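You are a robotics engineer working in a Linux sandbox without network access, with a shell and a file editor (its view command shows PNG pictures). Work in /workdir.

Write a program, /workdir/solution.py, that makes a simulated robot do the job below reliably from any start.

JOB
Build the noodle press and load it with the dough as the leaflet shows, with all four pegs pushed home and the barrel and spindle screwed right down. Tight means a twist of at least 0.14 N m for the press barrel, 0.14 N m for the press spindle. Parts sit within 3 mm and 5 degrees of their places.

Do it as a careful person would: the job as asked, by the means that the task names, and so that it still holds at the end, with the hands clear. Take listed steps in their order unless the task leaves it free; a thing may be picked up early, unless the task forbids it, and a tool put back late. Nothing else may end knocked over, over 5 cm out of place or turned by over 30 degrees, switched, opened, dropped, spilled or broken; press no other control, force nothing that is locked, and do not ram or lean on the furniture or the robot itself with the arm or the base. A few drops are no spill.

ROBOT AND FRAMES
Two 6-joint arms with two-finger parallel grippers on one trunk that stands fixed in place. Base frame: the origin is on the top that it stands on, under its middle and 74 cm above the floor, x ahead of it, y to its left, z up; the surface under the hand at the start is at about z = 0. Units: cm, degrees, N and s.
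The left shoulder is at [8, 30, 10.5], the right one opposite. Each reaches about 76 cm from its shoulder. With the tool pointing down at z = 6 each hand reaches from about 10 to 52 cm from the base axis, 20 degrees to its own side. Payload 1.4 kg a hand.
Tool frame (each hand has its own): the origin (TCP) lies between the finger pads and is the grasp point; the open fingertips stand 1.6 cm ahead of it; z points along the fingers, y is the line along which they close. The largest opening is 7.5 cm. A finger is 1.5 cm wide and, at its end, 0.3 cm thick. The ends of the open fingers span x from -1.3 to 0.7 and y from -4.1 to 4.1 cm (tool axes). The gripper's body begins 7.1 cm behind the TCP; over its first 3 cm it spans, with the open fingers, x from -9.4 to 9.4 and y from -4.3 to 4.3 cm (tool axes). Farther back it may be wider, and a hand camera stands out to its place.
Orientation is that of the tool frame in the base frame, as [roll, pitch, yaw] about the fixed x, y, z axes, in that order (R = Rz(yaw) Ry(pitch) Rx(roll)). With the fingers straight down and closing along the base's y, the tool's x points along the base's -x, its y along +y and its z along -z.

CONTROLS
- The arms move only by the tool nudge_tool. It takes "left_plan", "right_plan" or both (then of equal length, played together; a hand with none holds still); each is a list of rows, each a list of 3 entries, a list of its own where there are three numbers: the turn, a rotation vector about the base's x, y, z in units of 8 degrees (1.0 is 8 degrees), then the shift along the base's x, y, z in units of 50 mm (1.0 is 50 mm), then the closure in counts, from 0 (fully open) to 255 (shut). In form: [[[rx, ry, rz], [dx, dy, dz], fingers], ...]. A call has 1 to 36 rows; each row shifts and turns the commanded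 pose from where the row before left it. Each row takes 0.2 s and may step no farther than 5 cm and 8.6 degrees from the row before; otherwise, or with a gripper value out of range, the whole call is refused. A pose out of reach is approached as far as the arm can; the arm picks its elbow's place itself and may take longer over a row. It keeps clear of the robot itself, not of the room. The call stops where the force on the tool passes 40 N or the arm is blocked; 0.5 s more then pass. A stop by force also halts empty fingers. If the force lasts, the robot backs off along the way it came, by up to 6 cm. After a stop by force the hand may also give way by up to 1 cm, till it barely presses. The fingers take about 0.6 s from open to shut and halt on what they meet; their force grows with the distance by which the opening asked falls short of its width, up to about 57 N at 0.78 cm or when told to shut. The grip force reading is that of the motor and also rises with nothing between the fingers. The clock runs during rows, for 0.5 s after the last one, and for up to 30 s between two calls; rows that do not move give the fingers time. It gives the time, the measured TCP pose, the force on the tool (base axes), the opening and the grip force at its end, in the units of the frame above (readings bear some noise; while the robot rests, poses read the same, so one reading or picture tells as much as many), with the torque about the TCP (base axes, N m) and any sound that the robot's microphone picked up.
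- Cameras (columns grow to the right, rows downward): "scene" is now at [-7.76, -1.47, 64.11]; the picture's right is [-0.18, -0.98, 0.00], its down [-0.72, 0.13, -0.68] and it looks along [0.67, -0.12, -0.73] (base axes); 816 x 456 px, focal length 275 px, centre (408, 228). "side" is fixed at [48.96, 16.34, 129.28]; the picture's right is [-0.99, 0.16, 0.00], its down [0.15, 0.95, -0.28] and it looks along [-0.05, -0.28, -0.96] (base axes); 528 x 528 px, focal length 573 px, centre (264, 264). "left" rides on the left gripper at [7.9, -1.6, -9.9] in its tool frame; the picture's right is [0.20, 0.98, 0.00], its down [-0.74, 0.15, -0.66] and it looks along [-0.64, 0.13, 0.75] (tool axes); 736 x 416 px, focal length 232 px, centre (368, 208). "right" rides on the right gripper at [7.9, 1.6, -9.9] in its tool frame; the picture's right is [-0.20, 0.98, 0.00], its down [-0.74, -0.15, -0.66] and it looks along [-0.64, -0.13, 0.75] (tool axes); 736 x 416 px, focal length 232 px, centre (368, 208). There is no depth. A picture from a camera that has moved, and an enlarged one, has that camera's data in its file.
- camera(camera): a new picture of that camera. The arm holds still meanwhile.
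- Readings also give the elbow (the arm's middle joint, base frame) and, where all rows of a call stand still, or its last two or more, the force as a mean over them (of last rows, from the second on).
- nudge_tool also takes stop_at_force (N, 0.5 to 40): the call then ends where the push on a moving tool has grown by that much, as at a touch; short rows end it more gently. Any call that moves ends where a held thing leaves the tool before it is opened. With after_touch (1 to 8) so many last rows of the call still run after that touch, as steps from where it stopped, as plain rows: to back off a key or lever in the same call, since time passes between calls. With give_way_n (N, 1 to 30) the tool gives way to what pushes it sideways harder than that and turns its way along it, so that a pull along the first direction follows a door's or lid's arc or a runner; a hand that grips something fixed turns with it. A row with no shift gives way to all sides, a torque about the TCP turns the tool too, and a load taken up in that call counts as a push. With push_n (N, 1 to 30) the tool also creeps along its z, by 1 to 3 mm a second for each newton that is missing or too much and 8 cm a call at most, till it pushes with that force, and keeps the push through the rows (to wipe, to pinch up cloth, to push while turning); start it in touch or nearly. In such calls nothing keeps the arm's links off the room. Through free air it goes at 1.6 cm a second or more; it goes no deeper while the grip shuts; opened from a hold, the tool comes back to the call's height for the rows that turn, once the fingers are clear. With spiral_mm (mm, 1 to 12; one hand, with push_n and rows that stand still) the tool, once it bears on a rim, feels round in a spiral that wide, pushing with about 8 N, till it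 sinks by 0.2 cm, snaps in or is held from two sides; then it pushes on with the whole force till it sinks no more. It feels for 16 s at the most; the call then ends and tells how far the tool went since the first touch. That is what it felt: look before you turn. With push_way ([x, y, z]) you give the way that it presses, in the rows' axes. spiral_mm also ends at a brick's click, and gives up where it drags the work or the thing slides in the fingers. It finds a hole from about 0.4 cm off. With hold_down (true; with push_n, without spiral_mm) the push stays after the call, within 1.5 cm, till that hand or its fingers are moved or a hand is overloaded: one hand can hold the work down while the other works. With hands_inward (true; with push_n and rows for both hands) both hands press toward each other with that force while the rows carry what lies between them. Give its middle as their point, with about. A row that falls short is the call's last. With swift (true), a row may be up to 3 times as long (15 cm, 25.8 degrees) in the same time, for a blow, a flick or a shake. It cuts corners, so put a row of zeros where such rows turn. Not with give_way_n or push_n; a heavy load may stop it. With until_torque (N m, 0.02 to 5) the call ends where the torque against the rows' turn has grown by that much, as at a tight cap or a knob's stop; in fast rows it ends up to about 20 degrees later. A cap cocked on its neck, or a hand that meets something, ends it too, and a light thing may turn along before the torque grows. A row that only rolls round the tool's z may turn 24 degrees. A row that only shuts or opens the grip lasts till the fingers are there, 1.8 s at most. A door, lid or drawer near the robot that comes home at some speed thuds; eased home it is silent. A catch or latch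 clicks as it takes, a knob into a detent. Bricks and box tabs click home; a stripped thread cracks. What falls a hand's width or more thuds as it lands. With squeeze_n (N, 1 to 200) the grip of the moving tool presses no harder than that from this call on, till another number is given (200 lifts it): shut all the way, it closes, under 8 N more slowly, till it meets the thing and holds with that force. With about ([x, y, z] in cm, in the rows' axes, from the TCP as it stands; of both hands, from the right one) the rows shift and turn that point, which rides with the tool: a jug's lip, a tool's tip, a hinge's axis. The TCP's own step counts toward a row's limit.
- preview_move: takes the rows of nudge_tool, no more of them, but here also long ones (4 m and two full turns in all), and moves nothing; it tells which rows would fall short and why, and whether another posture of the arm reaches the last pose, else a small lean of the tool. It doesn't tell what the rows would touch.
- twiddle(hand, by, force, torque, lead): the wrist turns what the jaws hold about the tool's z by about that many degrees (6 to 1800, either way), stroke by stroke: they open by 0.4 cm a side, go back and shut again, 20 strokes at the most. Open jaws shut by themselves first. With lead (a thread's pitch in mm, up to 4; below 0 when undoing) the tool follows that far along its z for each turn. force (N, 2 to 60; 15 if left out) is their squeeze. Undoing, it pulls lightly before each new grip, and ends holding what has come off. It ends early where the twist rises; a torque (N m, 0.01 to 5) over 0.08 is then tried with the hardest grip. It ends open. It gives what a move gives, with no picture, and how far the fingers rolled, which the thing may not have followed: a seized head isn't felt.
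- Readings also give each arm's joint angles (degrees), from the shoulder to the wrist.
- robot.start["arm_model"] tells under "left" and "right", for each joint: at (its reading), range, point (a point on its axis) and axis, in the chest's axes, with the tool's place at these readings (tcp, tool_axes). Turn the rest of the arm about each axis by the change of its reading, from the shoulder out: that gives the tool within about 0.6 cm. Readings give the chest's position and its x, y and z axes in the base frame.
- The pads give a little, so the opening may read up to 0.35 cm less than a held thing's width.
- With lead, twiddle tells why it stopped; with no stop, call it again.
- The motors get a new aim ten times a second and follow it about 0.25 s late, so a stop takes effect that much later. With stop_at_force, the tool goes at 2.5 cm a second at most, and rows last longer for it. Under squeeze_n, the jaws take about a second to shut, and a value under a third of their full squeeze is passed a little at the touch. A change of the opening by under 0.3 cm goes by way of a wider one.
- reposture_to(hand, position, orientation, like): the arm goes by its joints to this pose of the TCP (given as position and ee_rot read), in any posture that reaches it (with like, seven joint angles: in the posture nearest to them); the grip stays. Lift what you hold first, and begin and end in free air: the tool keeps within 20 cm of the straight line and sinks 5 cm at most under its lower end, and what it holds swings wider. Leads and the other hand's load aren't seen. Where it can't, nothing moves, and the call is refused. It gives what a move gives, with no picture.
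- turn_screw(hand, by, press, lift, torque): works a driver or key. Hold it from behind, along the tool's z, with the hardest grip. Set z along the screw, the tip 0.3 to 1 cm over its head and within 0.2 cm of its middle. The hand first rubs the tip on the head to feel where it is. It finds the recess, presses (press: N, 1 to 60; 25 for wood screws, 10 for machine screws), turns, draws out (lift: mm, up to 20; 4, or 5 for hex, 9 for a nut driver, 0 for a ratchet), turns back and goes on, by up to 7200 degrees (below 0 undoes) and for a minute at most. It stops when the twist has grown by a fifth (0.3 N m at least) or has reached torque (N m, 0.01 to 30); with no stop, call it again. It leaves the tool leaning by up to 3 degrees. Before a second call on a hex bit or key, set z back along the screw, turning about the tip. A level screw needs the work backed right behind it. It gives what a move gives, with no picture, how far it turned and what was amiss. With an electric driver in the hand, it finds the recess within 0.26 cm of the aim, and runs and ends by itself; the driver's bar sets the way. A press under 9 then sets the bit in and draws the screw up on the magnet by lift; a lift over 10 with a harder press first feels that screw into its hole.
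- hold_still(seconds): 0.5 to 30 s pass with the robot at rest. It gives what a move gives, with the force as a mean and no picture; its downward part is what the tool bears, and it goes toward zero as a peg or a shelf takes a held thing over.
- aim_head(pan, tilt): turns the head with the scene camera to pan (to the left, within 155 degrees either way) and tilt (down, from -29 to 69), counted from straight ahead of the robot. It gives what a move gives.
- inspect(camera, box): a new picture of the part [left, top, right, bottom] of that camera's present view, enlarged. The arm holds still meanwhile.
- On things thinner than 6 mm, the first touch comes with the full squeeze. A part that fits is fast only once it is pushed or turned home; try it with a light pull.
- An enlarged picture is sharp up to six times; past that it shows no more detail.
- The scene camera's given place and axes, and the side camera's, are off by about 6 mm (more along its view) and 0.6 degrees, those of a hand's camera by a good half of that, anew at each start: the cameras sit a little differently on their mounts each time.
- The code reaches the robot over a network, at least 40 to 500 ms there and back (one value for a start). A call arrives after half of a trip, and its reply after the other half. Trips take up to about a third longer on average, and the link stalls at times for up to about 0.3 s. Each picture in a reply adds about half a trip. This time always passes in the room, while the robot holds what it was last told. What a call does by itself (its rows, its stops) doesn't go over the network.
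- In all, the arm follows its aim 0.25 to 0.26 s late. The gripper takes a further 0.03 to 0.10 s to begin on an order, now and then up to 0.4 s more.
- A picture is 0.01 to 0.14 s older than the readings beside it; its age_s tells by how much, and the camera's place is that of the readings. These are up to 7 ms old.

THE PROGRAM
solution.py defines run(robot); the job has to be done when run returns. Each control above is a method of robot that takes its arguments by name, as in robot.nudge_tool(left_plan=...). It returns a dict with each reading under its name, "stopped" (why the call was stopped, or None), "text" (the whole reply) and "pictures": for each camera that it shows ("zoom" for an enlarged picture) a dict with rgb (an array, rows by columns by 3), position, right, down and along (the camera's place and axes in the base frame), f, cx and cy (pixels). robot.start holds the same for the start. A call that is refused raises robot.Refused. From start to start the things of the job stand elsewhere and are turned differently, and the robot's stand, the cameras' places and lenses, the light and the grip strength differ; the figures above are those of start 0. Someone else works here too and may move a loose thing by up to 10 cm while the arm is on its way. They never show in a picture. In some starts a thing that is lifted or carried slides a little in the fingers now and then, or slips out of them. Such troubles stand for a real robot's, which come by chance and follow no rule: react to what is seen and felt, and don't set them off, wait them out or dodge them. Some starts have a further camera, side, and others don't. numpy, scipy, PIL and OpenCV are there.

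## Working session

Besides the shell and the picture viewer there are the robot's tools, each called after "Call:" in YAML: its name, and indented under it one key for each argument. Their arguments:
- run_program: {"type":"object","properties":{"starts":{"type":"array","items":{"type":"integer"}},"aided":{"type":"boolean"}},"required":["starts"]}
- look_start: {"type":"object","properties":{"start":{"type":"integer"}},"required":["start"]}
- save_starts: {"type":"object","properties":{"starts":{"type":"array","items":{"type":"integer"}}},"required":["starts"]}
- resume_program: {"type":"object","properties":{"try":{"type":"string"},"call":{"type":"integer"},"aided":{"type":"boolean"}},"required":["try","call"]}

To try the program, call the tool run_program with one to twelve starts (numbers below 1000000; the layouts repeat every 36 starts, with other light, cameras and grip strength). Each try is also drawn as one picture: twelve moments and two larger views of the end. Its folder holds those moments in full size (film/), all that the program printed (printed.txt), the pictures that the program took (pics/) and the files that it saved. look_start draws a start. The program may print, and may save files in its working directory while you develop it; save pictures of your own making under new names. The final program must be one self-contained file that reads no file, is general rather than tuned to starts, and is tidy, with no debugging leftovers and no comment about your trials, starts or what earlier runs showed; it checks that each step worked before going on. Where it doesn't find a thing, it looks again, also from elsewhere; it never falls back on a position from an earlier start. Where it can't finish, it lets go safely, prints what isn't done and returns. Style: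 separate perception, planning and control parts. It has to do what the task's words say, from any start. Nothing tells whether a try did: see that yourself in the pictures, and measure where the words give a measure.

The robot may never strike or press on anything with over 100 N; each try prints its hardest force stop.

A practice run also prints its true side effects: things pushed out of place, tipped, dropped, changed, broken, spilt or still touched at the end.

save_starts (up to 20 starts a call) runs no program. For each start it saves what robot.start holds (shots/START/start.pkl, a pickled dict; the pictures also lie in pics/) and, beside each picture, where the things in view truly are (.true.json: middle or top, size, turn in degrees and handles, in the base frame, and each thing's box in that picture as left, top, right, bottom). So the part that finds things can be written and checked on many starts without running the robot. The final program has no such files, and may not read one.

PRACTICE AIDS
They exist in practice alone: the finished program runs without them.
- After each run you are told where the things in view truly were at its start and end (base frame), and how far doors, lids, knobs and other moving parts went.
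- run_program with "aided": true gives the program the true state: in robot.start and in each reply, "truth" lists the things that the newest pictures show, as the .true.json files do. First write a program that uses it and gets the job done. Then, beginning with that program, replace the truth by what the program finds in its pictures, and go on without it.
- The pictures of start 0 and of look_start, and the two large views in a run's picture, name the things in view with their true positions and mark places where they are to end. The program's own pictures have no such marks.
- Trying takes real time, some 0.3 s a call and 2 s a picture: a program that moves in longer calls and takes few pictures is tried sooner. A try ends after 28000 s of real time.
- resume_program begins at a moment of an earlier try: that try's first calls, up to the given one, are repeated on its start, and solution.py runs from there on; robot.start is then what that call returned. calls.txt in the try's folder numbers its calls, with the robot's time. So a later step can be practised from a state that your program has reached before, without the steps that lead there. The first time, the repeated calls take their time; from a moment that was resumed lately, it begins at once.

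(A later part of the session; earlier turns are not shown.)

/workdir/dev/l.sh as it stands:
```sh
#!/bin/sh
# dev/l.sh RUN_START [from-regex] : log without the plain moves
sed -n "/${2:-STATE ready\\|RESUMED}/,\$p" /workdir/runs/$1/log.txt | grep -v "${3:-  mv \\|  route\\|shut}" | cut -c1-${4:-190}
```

```bash
cd /workdir; dev/l.sh 031_start4 "RESUMED" "route\|mv shake" 200 | head -90
```

```text
#856 t1763 RESUMED /workdir/runs/029_start4/st_t11.pkl 0.60
#856 t1763  PLAN right peg (5.75 -16.82 -0.01 y-92.3 t0.0) cost 4.1 grip 18 tool tilt 20 head 178 put (30.50 -28.00 0.50 y-160.0 t0.0) cpu 1.3
#857 t1774    mv r free (3.96 -15.23 6.78 y-2.0 t160.1) miss [0.07 -0.10 -0.07 | -0.0 -0.2 0.2] F [-0.3, -0.1, 0.2] M [-0.02, -0.01, -0.04] op 3.38 
#859 t1774   LOOK k0859 right True q mera=0.79 sure=0.84 tool [-0.00 -0.00 -0.19 | -0.0 -0.1 -0.0] peg[0.33 -0.15 0.02 | 0.0 0.0 0.4]  cpu 0.1
#860 t1777    mv r free (5.09 -15.22 4.46 y-2.1 t160.2) miss [-0.02 0.13 0.10 | 0.1 0.2 -0.1] F [-0.9, 0.3, 0.8] M [-0.01, -0.03, -0.02] op 3.38 
#862 t1781    mv r free (5.71 -15.37 2.72 y-1.8 t159.9) miss [0.03 -0.01 -0.07 | -0.4 -0.1 -0.0] F [-0.6, 0.2, 1.3] M [0.0, 0.01, -0.01] op 3.38 
#863 t1783    shut right (200.0,) 1.51 50.30
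#864 t1785    mv r free (5.76 -15.31 5.20 y-2.0 t159.9) miss [0.02 0.06 0.04 | 0.2 -0.1 -0.0] F [-0.1, 0.1, -0.5] M [-0.03, 0.01, 0.0] op 1.51 
#865 t1794    mv r free (31.92 -27.00 5.78 y-69.9 t159.7) miss [0.05 0.06 -0.03 | 0.0 -0.1 0.1] F [-0.7, -0.6, 0.2] M [0.02, -0.01, 0.01] op 1.51 
#866 t1794   LOOK k0866 right True q held=0.84 mera=0.62 tool [-0.02 0.03 -0.03 | -0.4 -0.3 0.0]  held [-0.03 0.02 0.05 | -0.0 -0.6 0.1] cpu 0.2
#867 t1797    mv r free (31.92 -26.97 4.00 y-69.6 t158.8) miss [0.05 0.06 -0.04 | -0.3 -0.0 0.2] F [0.3, 0.0, 0.9] M [0.05, 0.0, -0.02] op 1.51 
#868 t1798    mv r CONT (31.89 -27.11 3.31 y-69.7 t158.9) miss [0.02 -0.08 0.19 | -0.1 -0.1 0.2] F [0.5, 0.6, 2.5] M [0.03, 0.02, 0.02] op 1.51 
#869 t1800    mv r CONT (31.89 -27.12 3.31 y-69.7 t158.8) miss [0.02 -0.09 0.19 | -0.2 -0.1 0.2] F [0.1, 0.6, 2.2] M [0.05, 0.01, 0.02] op 1.51 
#871 t1804    mv r free (31.94 -27.01 7.75 y-69.6 t159.0) miss [0.09 -0.05 0.00 | -0.1 -0.0 0.3] F [-0.5, -1.0, -0.7] M [-0.01, 0.0, -0.02] op 3.38 
#871 t1804  PLAN left peg (30.50 -28.00 0.50 y-160.0 t0.0) cost 0.8 grip 15 tool tilt 47 head -70 put None cpu 0.0
#872 t1810    mv r free (29.00 -43.59 34.59 y150.6 t130.0) miss [0.02 0.01 0.11 | -0.4 -0.1 0.0] F [1.0, 0.9, -0.5] M [0.0, 0.02, 0.03] op 3.38 
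#873 t1817    mv l free (31.62 -27.28 7.83 y110.8 t133.2) miss [-0.18 -0.39 0.28 | 0.1 0.4 0.5] F [-0.1, 2.0, -0.3] M [-0.01, 0.0, 0.06] op 3.38 
#875 t1817   LOOK k0875 left True q mera=0.75 sure=0.86 tool [-0.06 -0.00 -0.06 | -0.3 -0.1 -0.0] peg[-0.13 0.05 -0.03 | 0.0 0.1 -0.1]  cpu 0.1
#876 t1820    mv l free (31.46 -26.90 4.44 y110.4 t133.5) miss [-0.23 -0.05 -0.39 | 0.3 0.4 0.2] F [1.1, -0.1, 0.0] M [0.02, 0.02, -0.02] op 3.38 
#879 t1827    mv l free (31.71 -26.94 3.37 y109.9 t132.8) miss [0.03 -0.09 0.21 | -0.2 -0.1 0.1] F [-0.8, 0.3, -0.8] M [-0.01, -0.01, 0.02] op 3.38 
#880 t1828    mv l free (31.71 -26.90 3.30 y109.9 t132.8) miss [0.03 -0.05 0.14 | -0.2 -0.1 0.1] F [0.1, -0.8, -0.4] M [0.02, 0.04, 0.0] op 3.38 
#881 t1830    shut left (200.0,) 1.48 49.50
#882 t1832    mv l free (31.70 -26.79 5.11 y110.0 t133.5) miss [0.01 0.06 -0.41 | 0.4 0.2 -0.0] F [-0.4, -0.4, -0.6] M [0.01, -0.01, 0.03] op 1.48 
#883 t1839    mv l free (38.18 18.49 26.53 y178.8 t132.8) miss [0.05 -0.21 0.29 | -0.3 0.4 0.0] F [-1.4, 0.0, -1.6] M [-0.04, -0.04, 0.0] op 1.48 
#885 t1839   LOOK k0885 left True q held=0.88 mera=0.72 sure=0.87 tool [-0.06 -0.15 -0.01 | 0.0 -0.0 -0.1] base[0.14 0.15 -0.00 | -0.1 0.1 -0.1] held [-0.09 -0.02 -0.02 | 0.1 0.6 -0.1] cpu 0.2
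#886 t1841    mv l free (38.32 18.68 26.15 y178.7 t131.6) miss [0.09 -0.22 0.04 | -0.2 -0.2 0.1] F [0.1, -0.4, 0.9] M [-0.04, 0.02, 0.01] op 1.48 
#889 t1844   LOOK k0889 left True q held=0.88 mera=0.73 sure=0.87 tool [0.00 -0.01 0.00 | 0.1 0.1 0.0] base[-0.02 -0.08 0.00 | 0.0 -0.1 -0.2] held [0.00 -0.00 -0.01 | -0.0 0.2 0.1] cpu 0.1
#890 t1846    mv l free (38.32 17.95 26.13 y178.8 t131.6) miss [0.13 -0.10 0.01 | -0.1 0.1 0.4] F [0.6, -0.1, 0.1] M [0.02, 0.02, 0.04] op 1.48 
#892 t1851    mv l CONT (38.04 16.88 26.13 y178.4 t131.6) miss [-0.11 0.32 0.01 | 0.5 0.0 0.7] F [0.2, 0.4, 0.7] M [-0.03, -0.03, -0.02] op 1.48 
#893 t1855    mv l CONT (38.27 16.34 26.13 y178.1 t131.5) miss [0.13 0.08 0.00 | 0.1 0.0 -0.2] F [-0.4, -0.1, 1.2] M [0.01, 0.04, 0.0] op 1.48 
#893 t1855  WIGGLE second upper peg 1.85 dist 1.95
#894 t1857    mv l CONT (38.30 16.62 26.16 y178.1 t131.4) miss [0.15 0.07 0.03 | 0.1 -0.1 -0.2] F [1.3, -0.1, 1.0] M [-0.02, 0.02, -0.01] op 1.48 
#894 t1857  PUSHED second upper peg True dist 2.23
#895 t1858    mv l CONT (38.30 16.63 26.16 y178.1 t131.4) miss [0.15 0.00 0.03 | 0.1 -0.1 -0.2] F [1.1, -1.4, 0.4] M [0.01, -0.01, -0.02] op 1.48 
#896 t1859    mv l CONT (38.22 16.77 26.17 y178.1 t131.3) miss [0.07 0.13 0.04 | 0.1 -0.2 -0.1] F [0.1, -0.9, 0.1] M [0.0, 0.0, 0.04] op 1.48 
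#898 t1863    mv l free (34.73 16.60 28.86 y178.4 t132.1) miss [-0.06 -0.13 -0.25 | -0.0 0.5 0.0] F [-0.6, -0.2, -1.2] M [0.02, -0.01, -0.04] op 2.59 
#900 t1863   CHECK k0900 second upper peg q mera=0.72 sure=0.81 sure=0.86 [0.06 -0.08 -0.04 | 1.2 -0.5 -0.3] (10.21 -0.08 23.36 y179.7 t1.3)
#900 t1863 STATE s12 real 196
#901 t1867    mv l free (33.25 14.09 27.42 y-178.1 t105.2) miss [-0.03 -0.32 0.52 | -0.8 0.2 0.1] F [0.9, -0.6, 0.2] M [0.0, 0.01, -0.05] op 7.45 
#903 t1867   LOOK k0903 left True q mera=0.81 sure=0.88 tool [0.00 -0.02 -0.02 | 0.1 -0.3 -0.0] base[-0.05 0.03 0.00 | -0.0 0.2 0.2]  cpu 0.1
#904 t1870    mv l free (35.46 14.21 25.84 y176.1 t105.5) miss [-0.00 -0.13 -0.43 | 0.8 0.2 -0.0] F [-1.6, -0.7, -0.3] M [-0.01, 0.02, 0.0] op 7.45 
#906 t1874    mv l free (37.67 14.21 25.77 y179.3 t105.0) miss [0.04 -0.08 0.09 | -0.1 -0.3 0.1] F [-1.0, 0.4, 0.8] M [-0.01, -0.03, 0.0] op 7.45 
#907 t1876    mv l CONT (37.64 13.59 25.79 y-179.4 t105.0) miss [0.03 -0.10 0.11 | -0.4 -0.2 -0.1] F [-0.8, 0.7, -0.7] M [-0.02, -0.04, -0.02] op 7.45 
#908 t1882    shut left (25,) 3.10 22.70
#909 t1884    shut left (45,) 3.06 49.80
#911 t1887    mv l free (37.74 14.24 25.99 y-179.3 t104.8) miss [0.11 -0.04 0.31 | -0.5 -0.4 -0.1] F [0.1, -1.0, 1.1] M [0.01, 0.01, 0.02] op 7.49 
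#912 t1889    mv l free (33.34 14.16 26.86 y178.9 t105.4) miss [0.06 -0.22 0.00 | 0.1 0.2 0.1] F [1.1, 0.2, 0.1] M [0.01, -0.01, 0.0] op 7.49 
#914 t1889   CHECK k0914 second upper peg q mera=0.82 sure=0.89 sure=0.90 [0.02 -0.00 -0.00 | -0.1 -0.4 -0.6] (8.02 -0.00 23.40 y179.4 t0.4)
#914 t1889 HOME 3.06
#914 t1889 STATE t12 real 218
#914 t1889  PLAN right spindle (42.65 -27.90 0.45 y147.0 t0.3) cost 0.7 grip 4 tool tilt 54 head -53 put None cpu 0.0
#915 t1894    mv l free (29.04 42.21 34.67 y-151.4 t130.5) miss [0.12 -0.33 0.17 | -0.5 0.2 0.1] F [-0.2, -0.5, -0.6] M [-0.02, -0.02, 0.0] op 7.49 
#916 t1897    mv r free (42.14 -27.39 11.83 y127.9 t125.7) miss [-0.09 -0.05 -0.15 | -0.3 0.4 0.2] F [1.0, 0.1, -0.2] M [-0.01, 0.03, 0.02] op 4.79 
#918 t1897   LOOK k0918 right True q mera=0.66 sure=0.57 tool [0.05 -0.05 -0.11 | -0.2 -0.1 -0.0] spindle[-0.05 0.05 0.03 | 0.1 0.1 -10.4]  cpu 0.2
#919 t1901    mv r free (42.34 -27.20 12.03 y117.0 t125.9) miss [0.05 0.02 -0.03 | -0.1 -0.0 0.3] F [-0.7, -0.6, 0.1] M [0.0, 0.04, 0.01] op 4.79 
#921 t1901   LOOK k0921 right True q mera=0.63 sure=0.57 tool [0.03 0.01 0.01 | 0.1 0.2 -0.1] spindle[-0.00 0.00 0.02 | 0.0 -0.2 -11.4]  cpu 0.2
#922 t1904    mv r free (42.33 -27.06 11.93 y105.4 t125.8) miss [-0.04 0.11 -0.13 | -0.0 0.1 0.3] F [-1.1, -1.2, 0.1] M [0.0, -0.02, 0.0] op 4.79 
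#924 t1904   LOOK k0924 right True q mera=0.67 sure=0.60 tool [0.02 0.08 0.03 | 0.1 -0.2 -0.1] spindle[-0.12 0.00 0.06 | 0.1 0.1 -11.3]  cpu 0.2
#924 t1904 MISHAP Mishap a pose is out of reach trace < slide < approach < pick < make < take_for < fit_part < insist
#925 t1908    mv r free (42.30 -26.93 15.19 y105.2 t125.9) miss [-0.04 0.05 0.23 | 0.0 0.3 -0.2] F [-0.8, -1.0, -1.0] M [-0.01, 0.01, 0.0] op 4.79 
#926 t1911    mv r free (28.86 -43.44 34.70 y150.6 t129.6) miss [-0.12 0.16 0.23 | -0.5 -0.5 0.2] F [0.4, -0.6, 0.5] M [0.04, 0.02, -0.02] op 4.79 
#933 t1911   REVIEW missing [] cpu 0.4
#933 t1911   FOUND [] cpu 0.0
#933 t1911  PLAN right spindle (42.48 -27.84 0.56 y113.9 t0.1) cost 2.9 grip 7 tool tilt 38 head -66 put (37.50 -42.00 0.00 y40.0 t0.0) cpu 1.1
#934 t1920    mv r free (41.13 -24.87 11.29 y113.9 t142.0) miss [-0.01 -0.02 -0.03 | 0.2 -0.0 0.1] F [0.6, -0.1, -0.5] M [0.01, 0.02, -0.03] op 4.79 
#936 t1920   LOOK k0936 right True q mera=0.69 sure=0.61 tool [0.02 0.02 0.14 | 0.3 0.2 -0.1] spindle[0.17 -0.13 0.00 | -0.1 -0.2 -0.6]  cpu 0.2
#937 t1923    mv r free (42.21 -26.41 9.19 y113.2 t141.5) miss [0.24 0.06 0.02 | -0.1 -0.3 0.3] F [-1.2, -1.2, 0.9] M [0.02, -0.04, 0.01] op 4.79 
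#940 t1930    mv r free (43.08 -27.29 8.19 y111.3 t141.2) miss [0.70 0.13 0.31 | 0.6 -2.1 -0.1] F [0.5, 0.9, 1.5] M [-0.02, -0.06, 0.01] op 4.82 
#941 t1932    mv r free (41.97 -27.55 7.77 y113.9 t142.0) miss [-0.41 -0.13 -0.11 | -0.1 1.2 -0.1] F [0.2, -0.2, 0.4] M [-0.02, -0.06, -0.02] op 4.79 
#942 t1933    shut right (200.0,) 0.00 23.90
#944 t1937    mv r free (41.08 -25.05 11.20 y113.7 t141.7) miss [-0.22 -0.11 -0.09 | -0.2 0.6 0.1] F [-0.6, 0.3, -0.8] M [0.02, 0.02, 0.03] op 4.75 
#944 t1937 MISHAP Mishap the fingers shut to 0.0 cm on the spindle pick < make < take_for < fit_part < insist
#945 t1939    mv r free (40.93 -25.31 11.87 y114.4 t141.4) miss [-0.15 -0.26 -0.08 | -0.5 0.5 0.2] F [-0.6, -0.6, -1.0] M [0.01, 0.01, 0.01] op 4.75 
#946 t1942    mv r free (29.15 -43.70 34.50 y150.5 t130.0) miss [0.17 -0.10 0.02 | -0.3 -0.2 0.2] F [0.6, 0.2, -0.3] M [0.0, -0.03, 0.0] op 4.75 
#953 t1942   REVIEW missing ['spindle'] cpu 0.3
#953 t1942   FOUND [('spindle', '(39.63 -25.79 0.66 y77.6 t81.1)')] cpu 1.9
#953 t1942 MISHAP Stuck no arm can take the spindle and bring it to its place next_move < move_to_seat < take_for < fit_part < insist
#953 t1942 Traceback (most recent call last):
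  File "solution.py", line 2911, in run
    job.insist(job.fit_part,seat); dump(job,'s%02d'%k); at='s%02d'%k
    ~~~~~~~~~~^^^^^^^^^^^^^^^^^^^
  File "solution.py", line 2779, in insist
    raise Stuck(str(trouble))
<run_path>.Stuck: no arm can take the spindle and bring it to its place
```

```bash
cd /workdir; ls; ls dev src; wc -l src/*; cat dev/b.sh; cat dev/r1.py
```

```text
dev
old
pics
runs
shots
solution.py
src
start0
dev:
armdata.pkl
b.sh
det.py
det2.py
dry.py
e1.py
e2.py
e3.py
e4.py
f1.py
f2.py
f3.py
f4.py
f5.py
f6.py
f7.py
f8.py
f9.py
harness.py
k.py
kin.py
l.sh
lib.py
m1.py
m2.py
m3.py
maps.py
mk.sh
off.py
pano.py
pfit.py
pv.py
r1.py
r2.py
r3.py
r4.py
sheet.py
site.py
sub.py
t1.py
t2.py
t3.py
t4.py
t5.py
t6.py
t7.py

src:
10_geometry.py
20_shapes.py
22_hand.py
25_parts.py
28_world.py
30_fit.py
32_finder.py
35_calibration.py
40_eyes.py
50_room.py
52_holds.py
54_planner.py
60_arm.py
70_skills.py
80_job.py
   155 src/10_geometry.py
   205 src/20_shapes.py
   132 src/22_hand.py
   235 src/25_parts.py
   101 src/28_world.py
   265 src/30_fit.py
   180 src/32_finder.py
    74 src/35_calibration.py
   241 src/40_eyes.py
   212 src/50_room.py
    87 src/52_holds.py
   306 src/54_planner.py
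   174 src/60_arm.py
   169 src/70_skills.py
   265 src/80_job.py
  2801 total
#!/bin/sh
# builds solution.py from src, the harness and a dev script
cd /workdir; cat src/*.py dev/harness.py "$@" > solution.py; python -c "import ast;ast.parse(open('/workdir/solution.py').read())"
LAST=14; Job.TRIES=3
def run(robot):
    job=Job(Rob(robot))
    try:
        at=resume(job)
        if not at:
            job.get_ready(); dump(job,'ready'); at='ready'
        if at=='ready':
            job.insist(job.place_base); dump(job,'base')
        job.planner.reserved=job.planner.site[None]
        for k,seat in enumerate(LEAFLET_ORDER[:LAST]):
            if seat not in job.world.seated:
                job.insist(job.fit_part,seat); dump(job,'s%02d'%k); at='s%02d'%k
            if at=='s%02d'%k:
                if seat.kind is PEG: log('HOME',job.insist(job.push_home,seat)); dump(job,'t%02d'%k)
                if seat.kind in TURNING_GRIPS: job.insist(job.screw_down,seat); dump(job,'t%02d'%k)
    except Exception: log(_tb.format_exc()); print(_tb.format_exc()[-200:])
```

```bash
cd /workdir; cat src/25_parts*; cat src/28_world*
```

```text
# ======================================================================
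# Models: the parts of the press, where they go, and what else is on the table
# ======================================================================

# With a blind grip the hand camera can't see the part go into its seat.
Grip = namedtuple('Grip', 'pose width cost blind', defaults=[False])


def hand_at(point, heading, tilt, pad=(0.1, 0.9)):
    """The tool, leaning toward heading by tilt and closing level, with this spot (x, z) of its pads at point."""
    return shift(point) @ rot_z(heading) @ rot_y(180 - tilt) @ shift(-pad[0], 0, -pad[1])


def tips_at(x, floor, heading, tilt):
    """Like hand_at, above the point (x, 0), with the fingertips reaching down to floor."""
    T = hand_at((x, 0, 0), heading, tilt)
    lowest = apply(T, [(x, 0, z) for x, z, _ in (FINGER_FRONT[0], FINGER_BACK[0])])[:, 2].min()
    return shift(0, 0, floor - lowest) @ T


class Kind:
    """A sort of thing. period is its symmetry about z in degrees, 0 if it is round.

    It is gripped with the force squeeze, under which it gets narrower by give.
    The spare grips only serve to move it from an awkward place or to stand it up."""

    def __init__(self, name, shape, colour, period, grips=(), spare=(), lying=(), weight=0.0, squeeze=200.0, give=0.0):
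        self.name, self.shape, self.colour, self.period = name, shape, colour, period
        self.weight, self.squeeze, self.give = weight, squeeze, give
        self.grips, self.spare = list(grips), list(spare)
        self.turns = rot_z(np.arange(0, 360, period or 15))
        self.rests = [ORIGIN] + [self.laid(turn) for turn in lying]
        self.skin = shape.skin(max(0.9, np.ptp(shape.vertices(), axis=0).max() / 14))
        self.core = shape.core(30)
        self.bulk = length(np.ptp(shape.vertices(), axis=0))

    def laid(self, turn):
        """The thing turned so, with its lowest point on a surface and its middle over the origin."""
        middle = apply(turn, self.shape.middle())
        return shift(-middle[0], -middle[1], -apply(turn, self.shape.vertices())[:, 2].min()) @ turn


POST_X = 8.0
BASE_TOP, TENON = 2.7, 2.0
BED_Z, BEAM_Z, POST_TOP = 8.8, 21.4, 26.0
BED_TOP, BEAM_TOP = BED_Z + 1.7, BEAM_Z + 2.0
COLLAR_TOP = BED_Z + 2.57
DIE_Z = COLLAR_TOP - 0.54
DOUGH_Z = DIE_Z + 1.5
PLUNGER_Z = DOUGH_Z + 2.8
BARREL_TOP = BED_TOP + 6.2


def board(half_width, height, slot):
    shape = Shape(0.5).loft([(0, 11.5, half_width), (height, 11.5, half_width)])
    for side in (-1, 1):
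        shape.loop(rectangle(0.86, slot, height, side * POST_X), 1.6)
    shape.spacing = 0.3
    return shape


def make_base():
    shape = board(5.5, BASE_TOP, 1.56).lathe([(3.5, BASE_TOP, 0.2), (3.5, 3.2, 0.25)])
    grips = [Grip(tips_at(0, BASE_TOP + 0.05, heading, tilt), 7.0, (tilt / 25) ** 2)
             for heading in range(0, 360, 15) for tilt in (0, 10, 20, 30, 40)]
    return Kind('base', shape, 'red wood', 180, grips, weight=6.7)


def make_post():
    shape = Shape(0.4).loft([(0, 0.5, 1.2), (0.4, 0.8, 1.5), (TENON, 0.8, 1.5), (TENON, 0.8, 2.79), (8.1, 0.8, 2.79),
                             (8.1, 0.8, 1.8), (20.2, 0.8, 1.8), (20.7, 0.8, 1.5), (20.7, 0.8, 1.2), (24.8, 0.8, 1.2),
                             (25.3, 0.5, 0.9)])
    for x, z in itertools.product((-0.8, 0.8), (9.86, 22.68)):
        shape.loop([(x, -0.54, z), (x, 0.54, z), (x, 0.54, z + 1.1), (x, -0.54, z + 1.1)], 1.6)
    grips = [Grip(hand_at((0, y, z), 90, tilt, (0, 0.2)), 1.6, abs(tilt - 62) / 30)
             for y, z, tilt in ((-1.8, 7.0, 60), (-1.8, 6.3, 60), (-1.7, 6.8, 65), (-1.5, 6.6, 70))]
    grips += [Grip(hand_at((0, 0, z), 90, tilt, (0, -0.3)), 1.6, 2.5, True)
              for z, tilt in ((16, 50), (12.5, 62), (12.5, 75), (12.5, 90), (16, 90))]
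    grips += [Grip(hand_at((0, 0, 12.5), 0, tilt, (0.2, 1.1)), 3.6, 3 + abs(tilt - 75) / 60, True)
              for tilt in (55, 70, 90, 110)]
    return Kind('post', shape, 'pale wood', 180, grips, [], [rot_y(90)], weight=1.0)


def make_bowl():
    shape = Shape(0.35).lathe([(2.95, 0, 1), (4.73, 2.24, 0.15), (5.0, 4.4, 1.6)])
    wall = shift(4.8, 0, 3.6) @ rot_y(7) @ shift(0, 0, -3.6)
    grips = [Grip(wall @ tips_at(0, 2.8, heading, tilt), 0.3, abs(tilt) / 40)
             for heading in (-90, 90) for tilt in (0, 15, 30, 42)]
    return Kind('bowl', shape, 'steel', 0, grips, weight=0.8, squeeze=30)


def make_bed():
    shape = board(2.8, 1.7, 1.88).lathe([(1.95, 1.7, 0.8), (1.95, 2.57, 1.5)])
    shape.ring(1.6, 2.57, 1.5)
    grips = [Grip(tips_at(0, 1.78, heading, tilt), 3.9, abs(heading - 90) / 90)
             for heading in range(0, 180, 15) for tilt in (0, 20, 35, 41, 47)]
    return Kind('bed', shape, 'red wood', 180, grips, weight=2.2)


def make_beam():
    shape = board(2.1, 2.0, 1.27)
    shape.ring(1.4, 2.0, 1.5)
    shape.ring(0.75, 2.0, 1.5)
    grips = [Grip(tips_at(x, 0.35, 0, tilt), 4.2, abs(x) / 3, True)
             for x in (0, -2.5) for tilt in (-15, 0, 20, 35, 41, 46)]
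    grips += [Grip(tips_at(0, 0.7, 0, 50), 4.2, 0.5, True)]
    return Kind('beam', shape, 'red wood', 180, grips, [], [rot_x(90)], weight=1.9)


def make_peg():
    shape = Shape(0.2).loft([(0.03, 0.77, 0.77), (1.77, 0.77, 0.77)], shift(-1.6, 0, 0), 0.25)
    shape.loft([(-0.83, 0.46, 0.47), (1.7, 0.46, 0.47), (2.4, 0.26, 0.26)], shift(0, 0, 0.46) @ rot_y(90), 0.25)
    grips = [Grip(tips_at(-1.7, 0.3, 0, tilt), 1.55, 0) for tilt in (-15, 0, 20, 35, 43, 47)]
    grips += [Grip(tips_at(-1.6, 0.3, 180, tilt), 1.55, 0.3) for tilt in (-15, 0, 20, 35)]
    grips += [Grip(tips_at(-1.6, 1.02, heading, tilt), 1.55, 0.6) for heading in (-90, 90) for tilt in (32, 40, 47)]
    spare = [Grip(tips_at(-1.6, 0.3, heading, -28), 1.55, 0.2) for heading in (0, 180)]
    spare += [Grip(tips_at(-1.6, 1.02, heading, tilt), 1.55, 0.6) for heading in (-90, 90) for tilt in (-20, 0, 16)]
    spare += [Grip(tips_at(x, 0.2, heading, tilt), 0.93, 0.7)
              for x in (0.4, 1.3) for heading in (0, 180) for tilt in (-20, 0, 20)]
    return Kind('peg', shape, 'dark wood', 360, grips, spare, [rot_x(90), rot_x(-90), rot_x(180)], weight=0.1)


# The open hand round a peg's head and its post, above the shaft; the hand shuts to push the peg home.
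PINCHES = [Grip(tips_at(-1.4, 1.25, heading, tilt), 5.7, abs(tilt - 75) / 40)
           for heading in (-90, 90) for tilt in (45, 55, 65, 75, 86)]


def make_die():
    shape = Shape(0.2).lathe([(1.38, 0, 0.4), (1.57, 0.2, 0.4), (1.57, 0.54, 0), (1.95, 0.54, 1), (1.95, 1.35, 0.4),
                              (1.8, 1.5, 0.6)])
    grips = [Grip(tips_at(0, 0.65, 0, tilt), 3.9, abs(tilt - 15) / 40) for tilt in (0, 15, 30, 42)]
    return Kind('die', shape, 'brass', 0, grips, [], [rot_y(180)], weight=1.0, squeeze=30)


def make_barrel():
    shape = Shape(0.25).lathe([(2.4, 0, 1), (2.4, 6.2, 1)])
    shape.ring(2.15, 6.2, 1.5)
    grips = [Grip(tips_at(0, 3.4, 0, tilt), 4.8, abs(tilt - 35) / 40) for tilt in (0, 20, 35, 45, 55)]
    return Kind('barrel', shape, 'brass', 0, grips, [], [rot_y(90), rot_y(180)], weight=2.4, squeeze=30)


def make_dough():
    shape = Shape(0.2).lathe([(1.49, 0, 0.3), (1.8, 0.3, 0.6), (1.8, 2.5, 0.6), (1.49, 2.8, 0.6)])
    grips = [Grip(tips_at(0, 1.3, 0, tilt), 3.6, abs(tilt - 25) / 40) for tilt in (0, 20, 32, 45)]
    return Kind('dough', shape, 'white', 0, grips, [], [rot_y(90)], weight=0.3, squeeze=2.5, give=0.45)


def make_plunger():
    shape = Shape(0.2).lathe([(1.72, 0, 0.3), (1.9, 0.18, 0.6), (1.9, 1.4, 1), (1.0, 1.4, 0.4), (1.0, 4.6, 0.4),
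                              (0.8, 4.8, 0.4)])
    grips = [Grip(tips_at(0, 2.6, 0, tilt), 2.0, abs(tilt - 25) / 40) for tilt in (0, 20, 32, 45, 55)]
    return Kind('plunger', shape, 'pale wood', 0, grips, [], [rot_y(105), rot_y(180)], weight=0.2, squeeze=25)


def make_spindle():
    shape = Shape(0.25).lathe([(0.65, 0, 1), (0.65, 5.5, 0), (1.5, 5.5, 1), (1.5, 7.5, 0.5), (1.3, 7.7, 0.6)])
    shape.spacing = 0.12
    for side in (-1, 1):
        shape.lathe([(0.4, 1.45, 0.4), (0.4, 3.0, 1)], shift(0, 0, 6.6) @ rot_y(90 * side))
    grips = [Grip(tips_at(0, 5.6, heading, tilt), 3.0, abs(heading) / 40)
             for heading in (-20, 0, 20) for tilt in (0, 20, 38, 46, 54)]
    grips += [Grip(hand_at((0, 0, 3.0), 90, tilt), 1.3, 2) for tilt in (70, 85, 100)]
    return Kind('spindle', shape, 'brass', 180, grips, [], [rot_x(90)], weight=2.0)


TRAY_FLOOR, TRAY_RIM = 0.5, 1.3


def make_tray(name):
    """A tray with its block; the leaflet stands behind the one for the fittings."""
    shape = Shape(1.0)
    for side in (-1, 1):
        shape.block((12.3 * side, -16.7, 0), (12.72 * side, 16.7, TRAY_RIM - 0.1))
        shape.block((-12.7, 16.3 * side, 0), (12.7, 16.72 * side, TRAY_RIM - 0.1))
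        for x, y, z in ((12.88, 16.87, TRAY_RIM), (12.75, 16.78, 0.05)):
            shape.line((x * side, -15, z), (x * side, 15, z), 1.5)
            shape.line((-11, y * side, z), (11, y * side, z), 1.5)
    shape.spacing = 0.6
    if name == 'frame tray':
        shape.loft([(TRAY_FLOOR, 8, 3), (2.6, 8, 3)], shift(0, 11, 0), 0.5)
    else:
        shape.loft([(TRAY_FLOOR, 2.2, 2.2), (3.1, 2.2, 2.2)], shift(7.5, 11, 0), 0.5)
    kind = Kind(name, shape, 'tray wood', 360)
    kind.core = np.array([(x, y, TRAY_FLOOR) for x in np.linspace(-11, 11, 6) for y in np.linspace(-15, 15, 7)])
    return kind


BASE, POST, BOWL, BED, BEAM, PEG = make_base(), make_post(), make_bowl(), make_bed(), make_beam(), make_peg()
DIE, BARREL, DOUGH, PLUNGER, SPINDLE = make_die(), make_barrel(), make_dough(), make_plunger(), make_spindle()
FRAME_TRAY, FITTINGS_TRAY = make_tray('frame tray'), make_tray('fittings tray')
KIT = {BASE: 1, BED: 1, BEAM: 1, POST: 2, BOWL: 1, BARREL: 1, DIE: 1, SPINDLE: 1, DOUGH: 1, PLUNGER: 1, PEG: 4}


TURNING_GRIPS = {BARREL: [Grip(tips_at(0, 3.6, 0, tilt), 4.8, tilt / 100) for tilt in (10, 20, 30, 40, 50)],
                 SPINDLE: [Grip(tips_at(0, 5.75, 0, tilt), 6.0, tilt / 100) for tilt in (42, 48, 55, 62)]}
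PITCH = {BARREL: 0.25, SPINDLE: 0.4}


class Seat:
    """A part's place in the base's frame.

    The part comes from the direction entry, meets the press when it is travel cm away,
    and stays in the hand till it is drop cm away."""

    def __init__(self, name, kind, pose, entry, travel, drop):
        self.name, self.kind, self.pose = name, kind, pose
        self.entry, self.travel, self.drop = entry, travel, drop


def seat_from_above(name, kind, x, z, meets, drop=0.0):
    return Seat(name, kind, shift(x, 0, z), UP, meets - z, drop)


def peg_seat(name, side, z):
    pose = shift(side * POST_X, 0, z) @ rot_z(90 + 90 * side)
    return Seat(name, PEG, pose, np.array([side, 0.0, 0.0]), 3.2, 2.15)


LEAFLET_ORDER = [
    seat_from_above('first post', POST, -POST_X, BASE_TOP - TENON, BASE_TOP),
    seat_from_above('second post', POST, POST_X, BASE_TOP - TENON, BASE_TOP),
    seat_from_above('bowl', BOWL, 0, BASE_TOP, BASE_TOP + 0.5),
    seat_from_above('bed', BED, 0, BED_Z, POST_TOP),
    peg_seat('first lower peg', -1, BED_TOP),
    peg_seat('second lower peg', 1, BED_TOP),
    seat_from_above('die', DIE, 0, DIE_Z, COLLAR_TOP),
    seat_from_above('barrel', BARREL, 0, BED_TOP, DOUGH_Z, 0.55),
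    seat_from_above('dough', DOUGH, 0, DOUGH_Z, BARREL_TOP, BARREL_TOP - DOUGH_Z - 1.1),
    seat_from_above('plunger', PLUNGER, 0, PLUNGER_Z, BARREL_TOP),
    seat_from_above('beam', BEAM, 0, BEAM_Z, POST_TOP),
    peg_seat('first upper peg', -1, BEAM_TOP),
    peg_seat('second upper peg', 1, BEAM_TOP),
    seat_from_above('spindle', SPINDLE, 0, PLUNGER_Z + 4.8, BEAM_TOP, 2.5)]


class Estimate:
    """A pose with the covariance of its error; without one it counts as known."""

    def __init__(self, T, cov=None):
        self.T = T.copy()
        self.cov = cov


class Thing(Estimate):
    """A thing on the table. The base's shape grows as parts are added to it."""

    def __init__(self, kind, T):
        super().__init__(T)
        self.kind, self.shape = kind, kind.shape

    @property
    def centre(self):
        return apply(self.T, self.kind.shape.middle())

    def bottom(self):
        return apply(self.T, self.shape.vertices())[:, 2].min()

    def upright(self):
        return tilt_of(self.T) < 20


def make_feet():
    shape = Shape()
    for y in (-30, 30):
        shape.block((2.3, y - 10.1, 0), (9.7, y + 10.1, 0.3))
        shape.lathe([(3.9, 0, 0), (3.9, 5, 0), (5.2, 7, 0), (5.2, 14, 0)], shift(6, y, 0))
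    return shape


ARM_FEET = make_feet()
WALL = Shape().block((70, -150, -5), (90, 150, 100))
CAMERA_POLE = Shape().lathe([(6.2, 0, 0), (6.2, 10, 0), (4.0, 14, 0)])
CAMERA_POLE.lathe([(3.3, 0, 0), (3.3, 65, 0)], shift(0.5, 0, 10) @ rot_y(-11))
FIXTURES = ARM_FEET.joined(WALL, ORIGIN).joined(CAMERA_POLE, ORIGIN)
# The room that the leaning leaflet takes, in the frame of the fittings tray.
LEAFLET = Shape().solid([(x, y, z) for x in (-24, 24) for y, z in ((18.3, 0), (31, 30), (45, 0), (45, 30))])


class World:
    """What is known to be on the table; a part in a hand isn't among it."""

    def __init__(self):
        self.things = []
        self.seated = {}      # for each seat that is taken, its part's pose in the base's frame

    def all(self, *kinds):
        return [thing for thing in self.things if thing.kind in kinds]

    def one(self, kind):
        return next(iter(self.all(kind)), None)

    def is_press(self, thing):
        return thing.kind is BASE and bool(self.seated)

    def set_seat(self, seat, T):
        """Makes a part one with the base, at this pose in its frame; None takes it off again."""
        self.seated[seat] = T
        self.seated = {seat: T for seat, T in self.seated.items() if T is not None}
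        self.one(BASE).shape = self.press_shape()

    def press_shape(self, without=()):
        shape = BASE.shape
        for seat, T in self.seated.items():
            if seat not in without:
                shape = shape.joined(seat.kind.shape, T)
        return shape

    def new_thing(self, kind, T):
        thing = Thing(kind, T)
        if kind is BASE:
            thing.shape = self.press_shape()
        return thing

    def missing(self):
        """How many parts of each kind are neither on the table nor in the press."""
        known = [thing.kind for thing in self.things] + [seat.kind for seat in self.seated]
        return {kind: count - known.count(kind) for kind, count in KIT.items() if count > known.count(kind)}

    def trays(self):
        return self.all(FRAME_TRAY, FITTINGS_TRAY)

    def floor_at(self, points):
        """The height of the surface under points."""
        floor = np.zeros(np.shape(points)[:-1])
        for tray in self.trays():
            local = np.abs(apply(inverse(tray.T), points))
            floor = np.where((local[..., 0] < 12.8) & (local[..., 1] < 16.8), TRAY_FLOOR, floor)
        return floor

    def bodies(self, without=()):
        """Shape and pose of all that stands in an arm's way, without some things or the parts in some seats."""
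        bodies = [(self.press_shape(without) if thing.kind is BASE else thing.shape, thing.T)
                  for thing in self.things if thing not in without]
        return bodies + [(LEAFLET, tray.T) for tray in self.all(FITTINGS_TRAY)] + [(FIXTURES, ORIGIN)]
```

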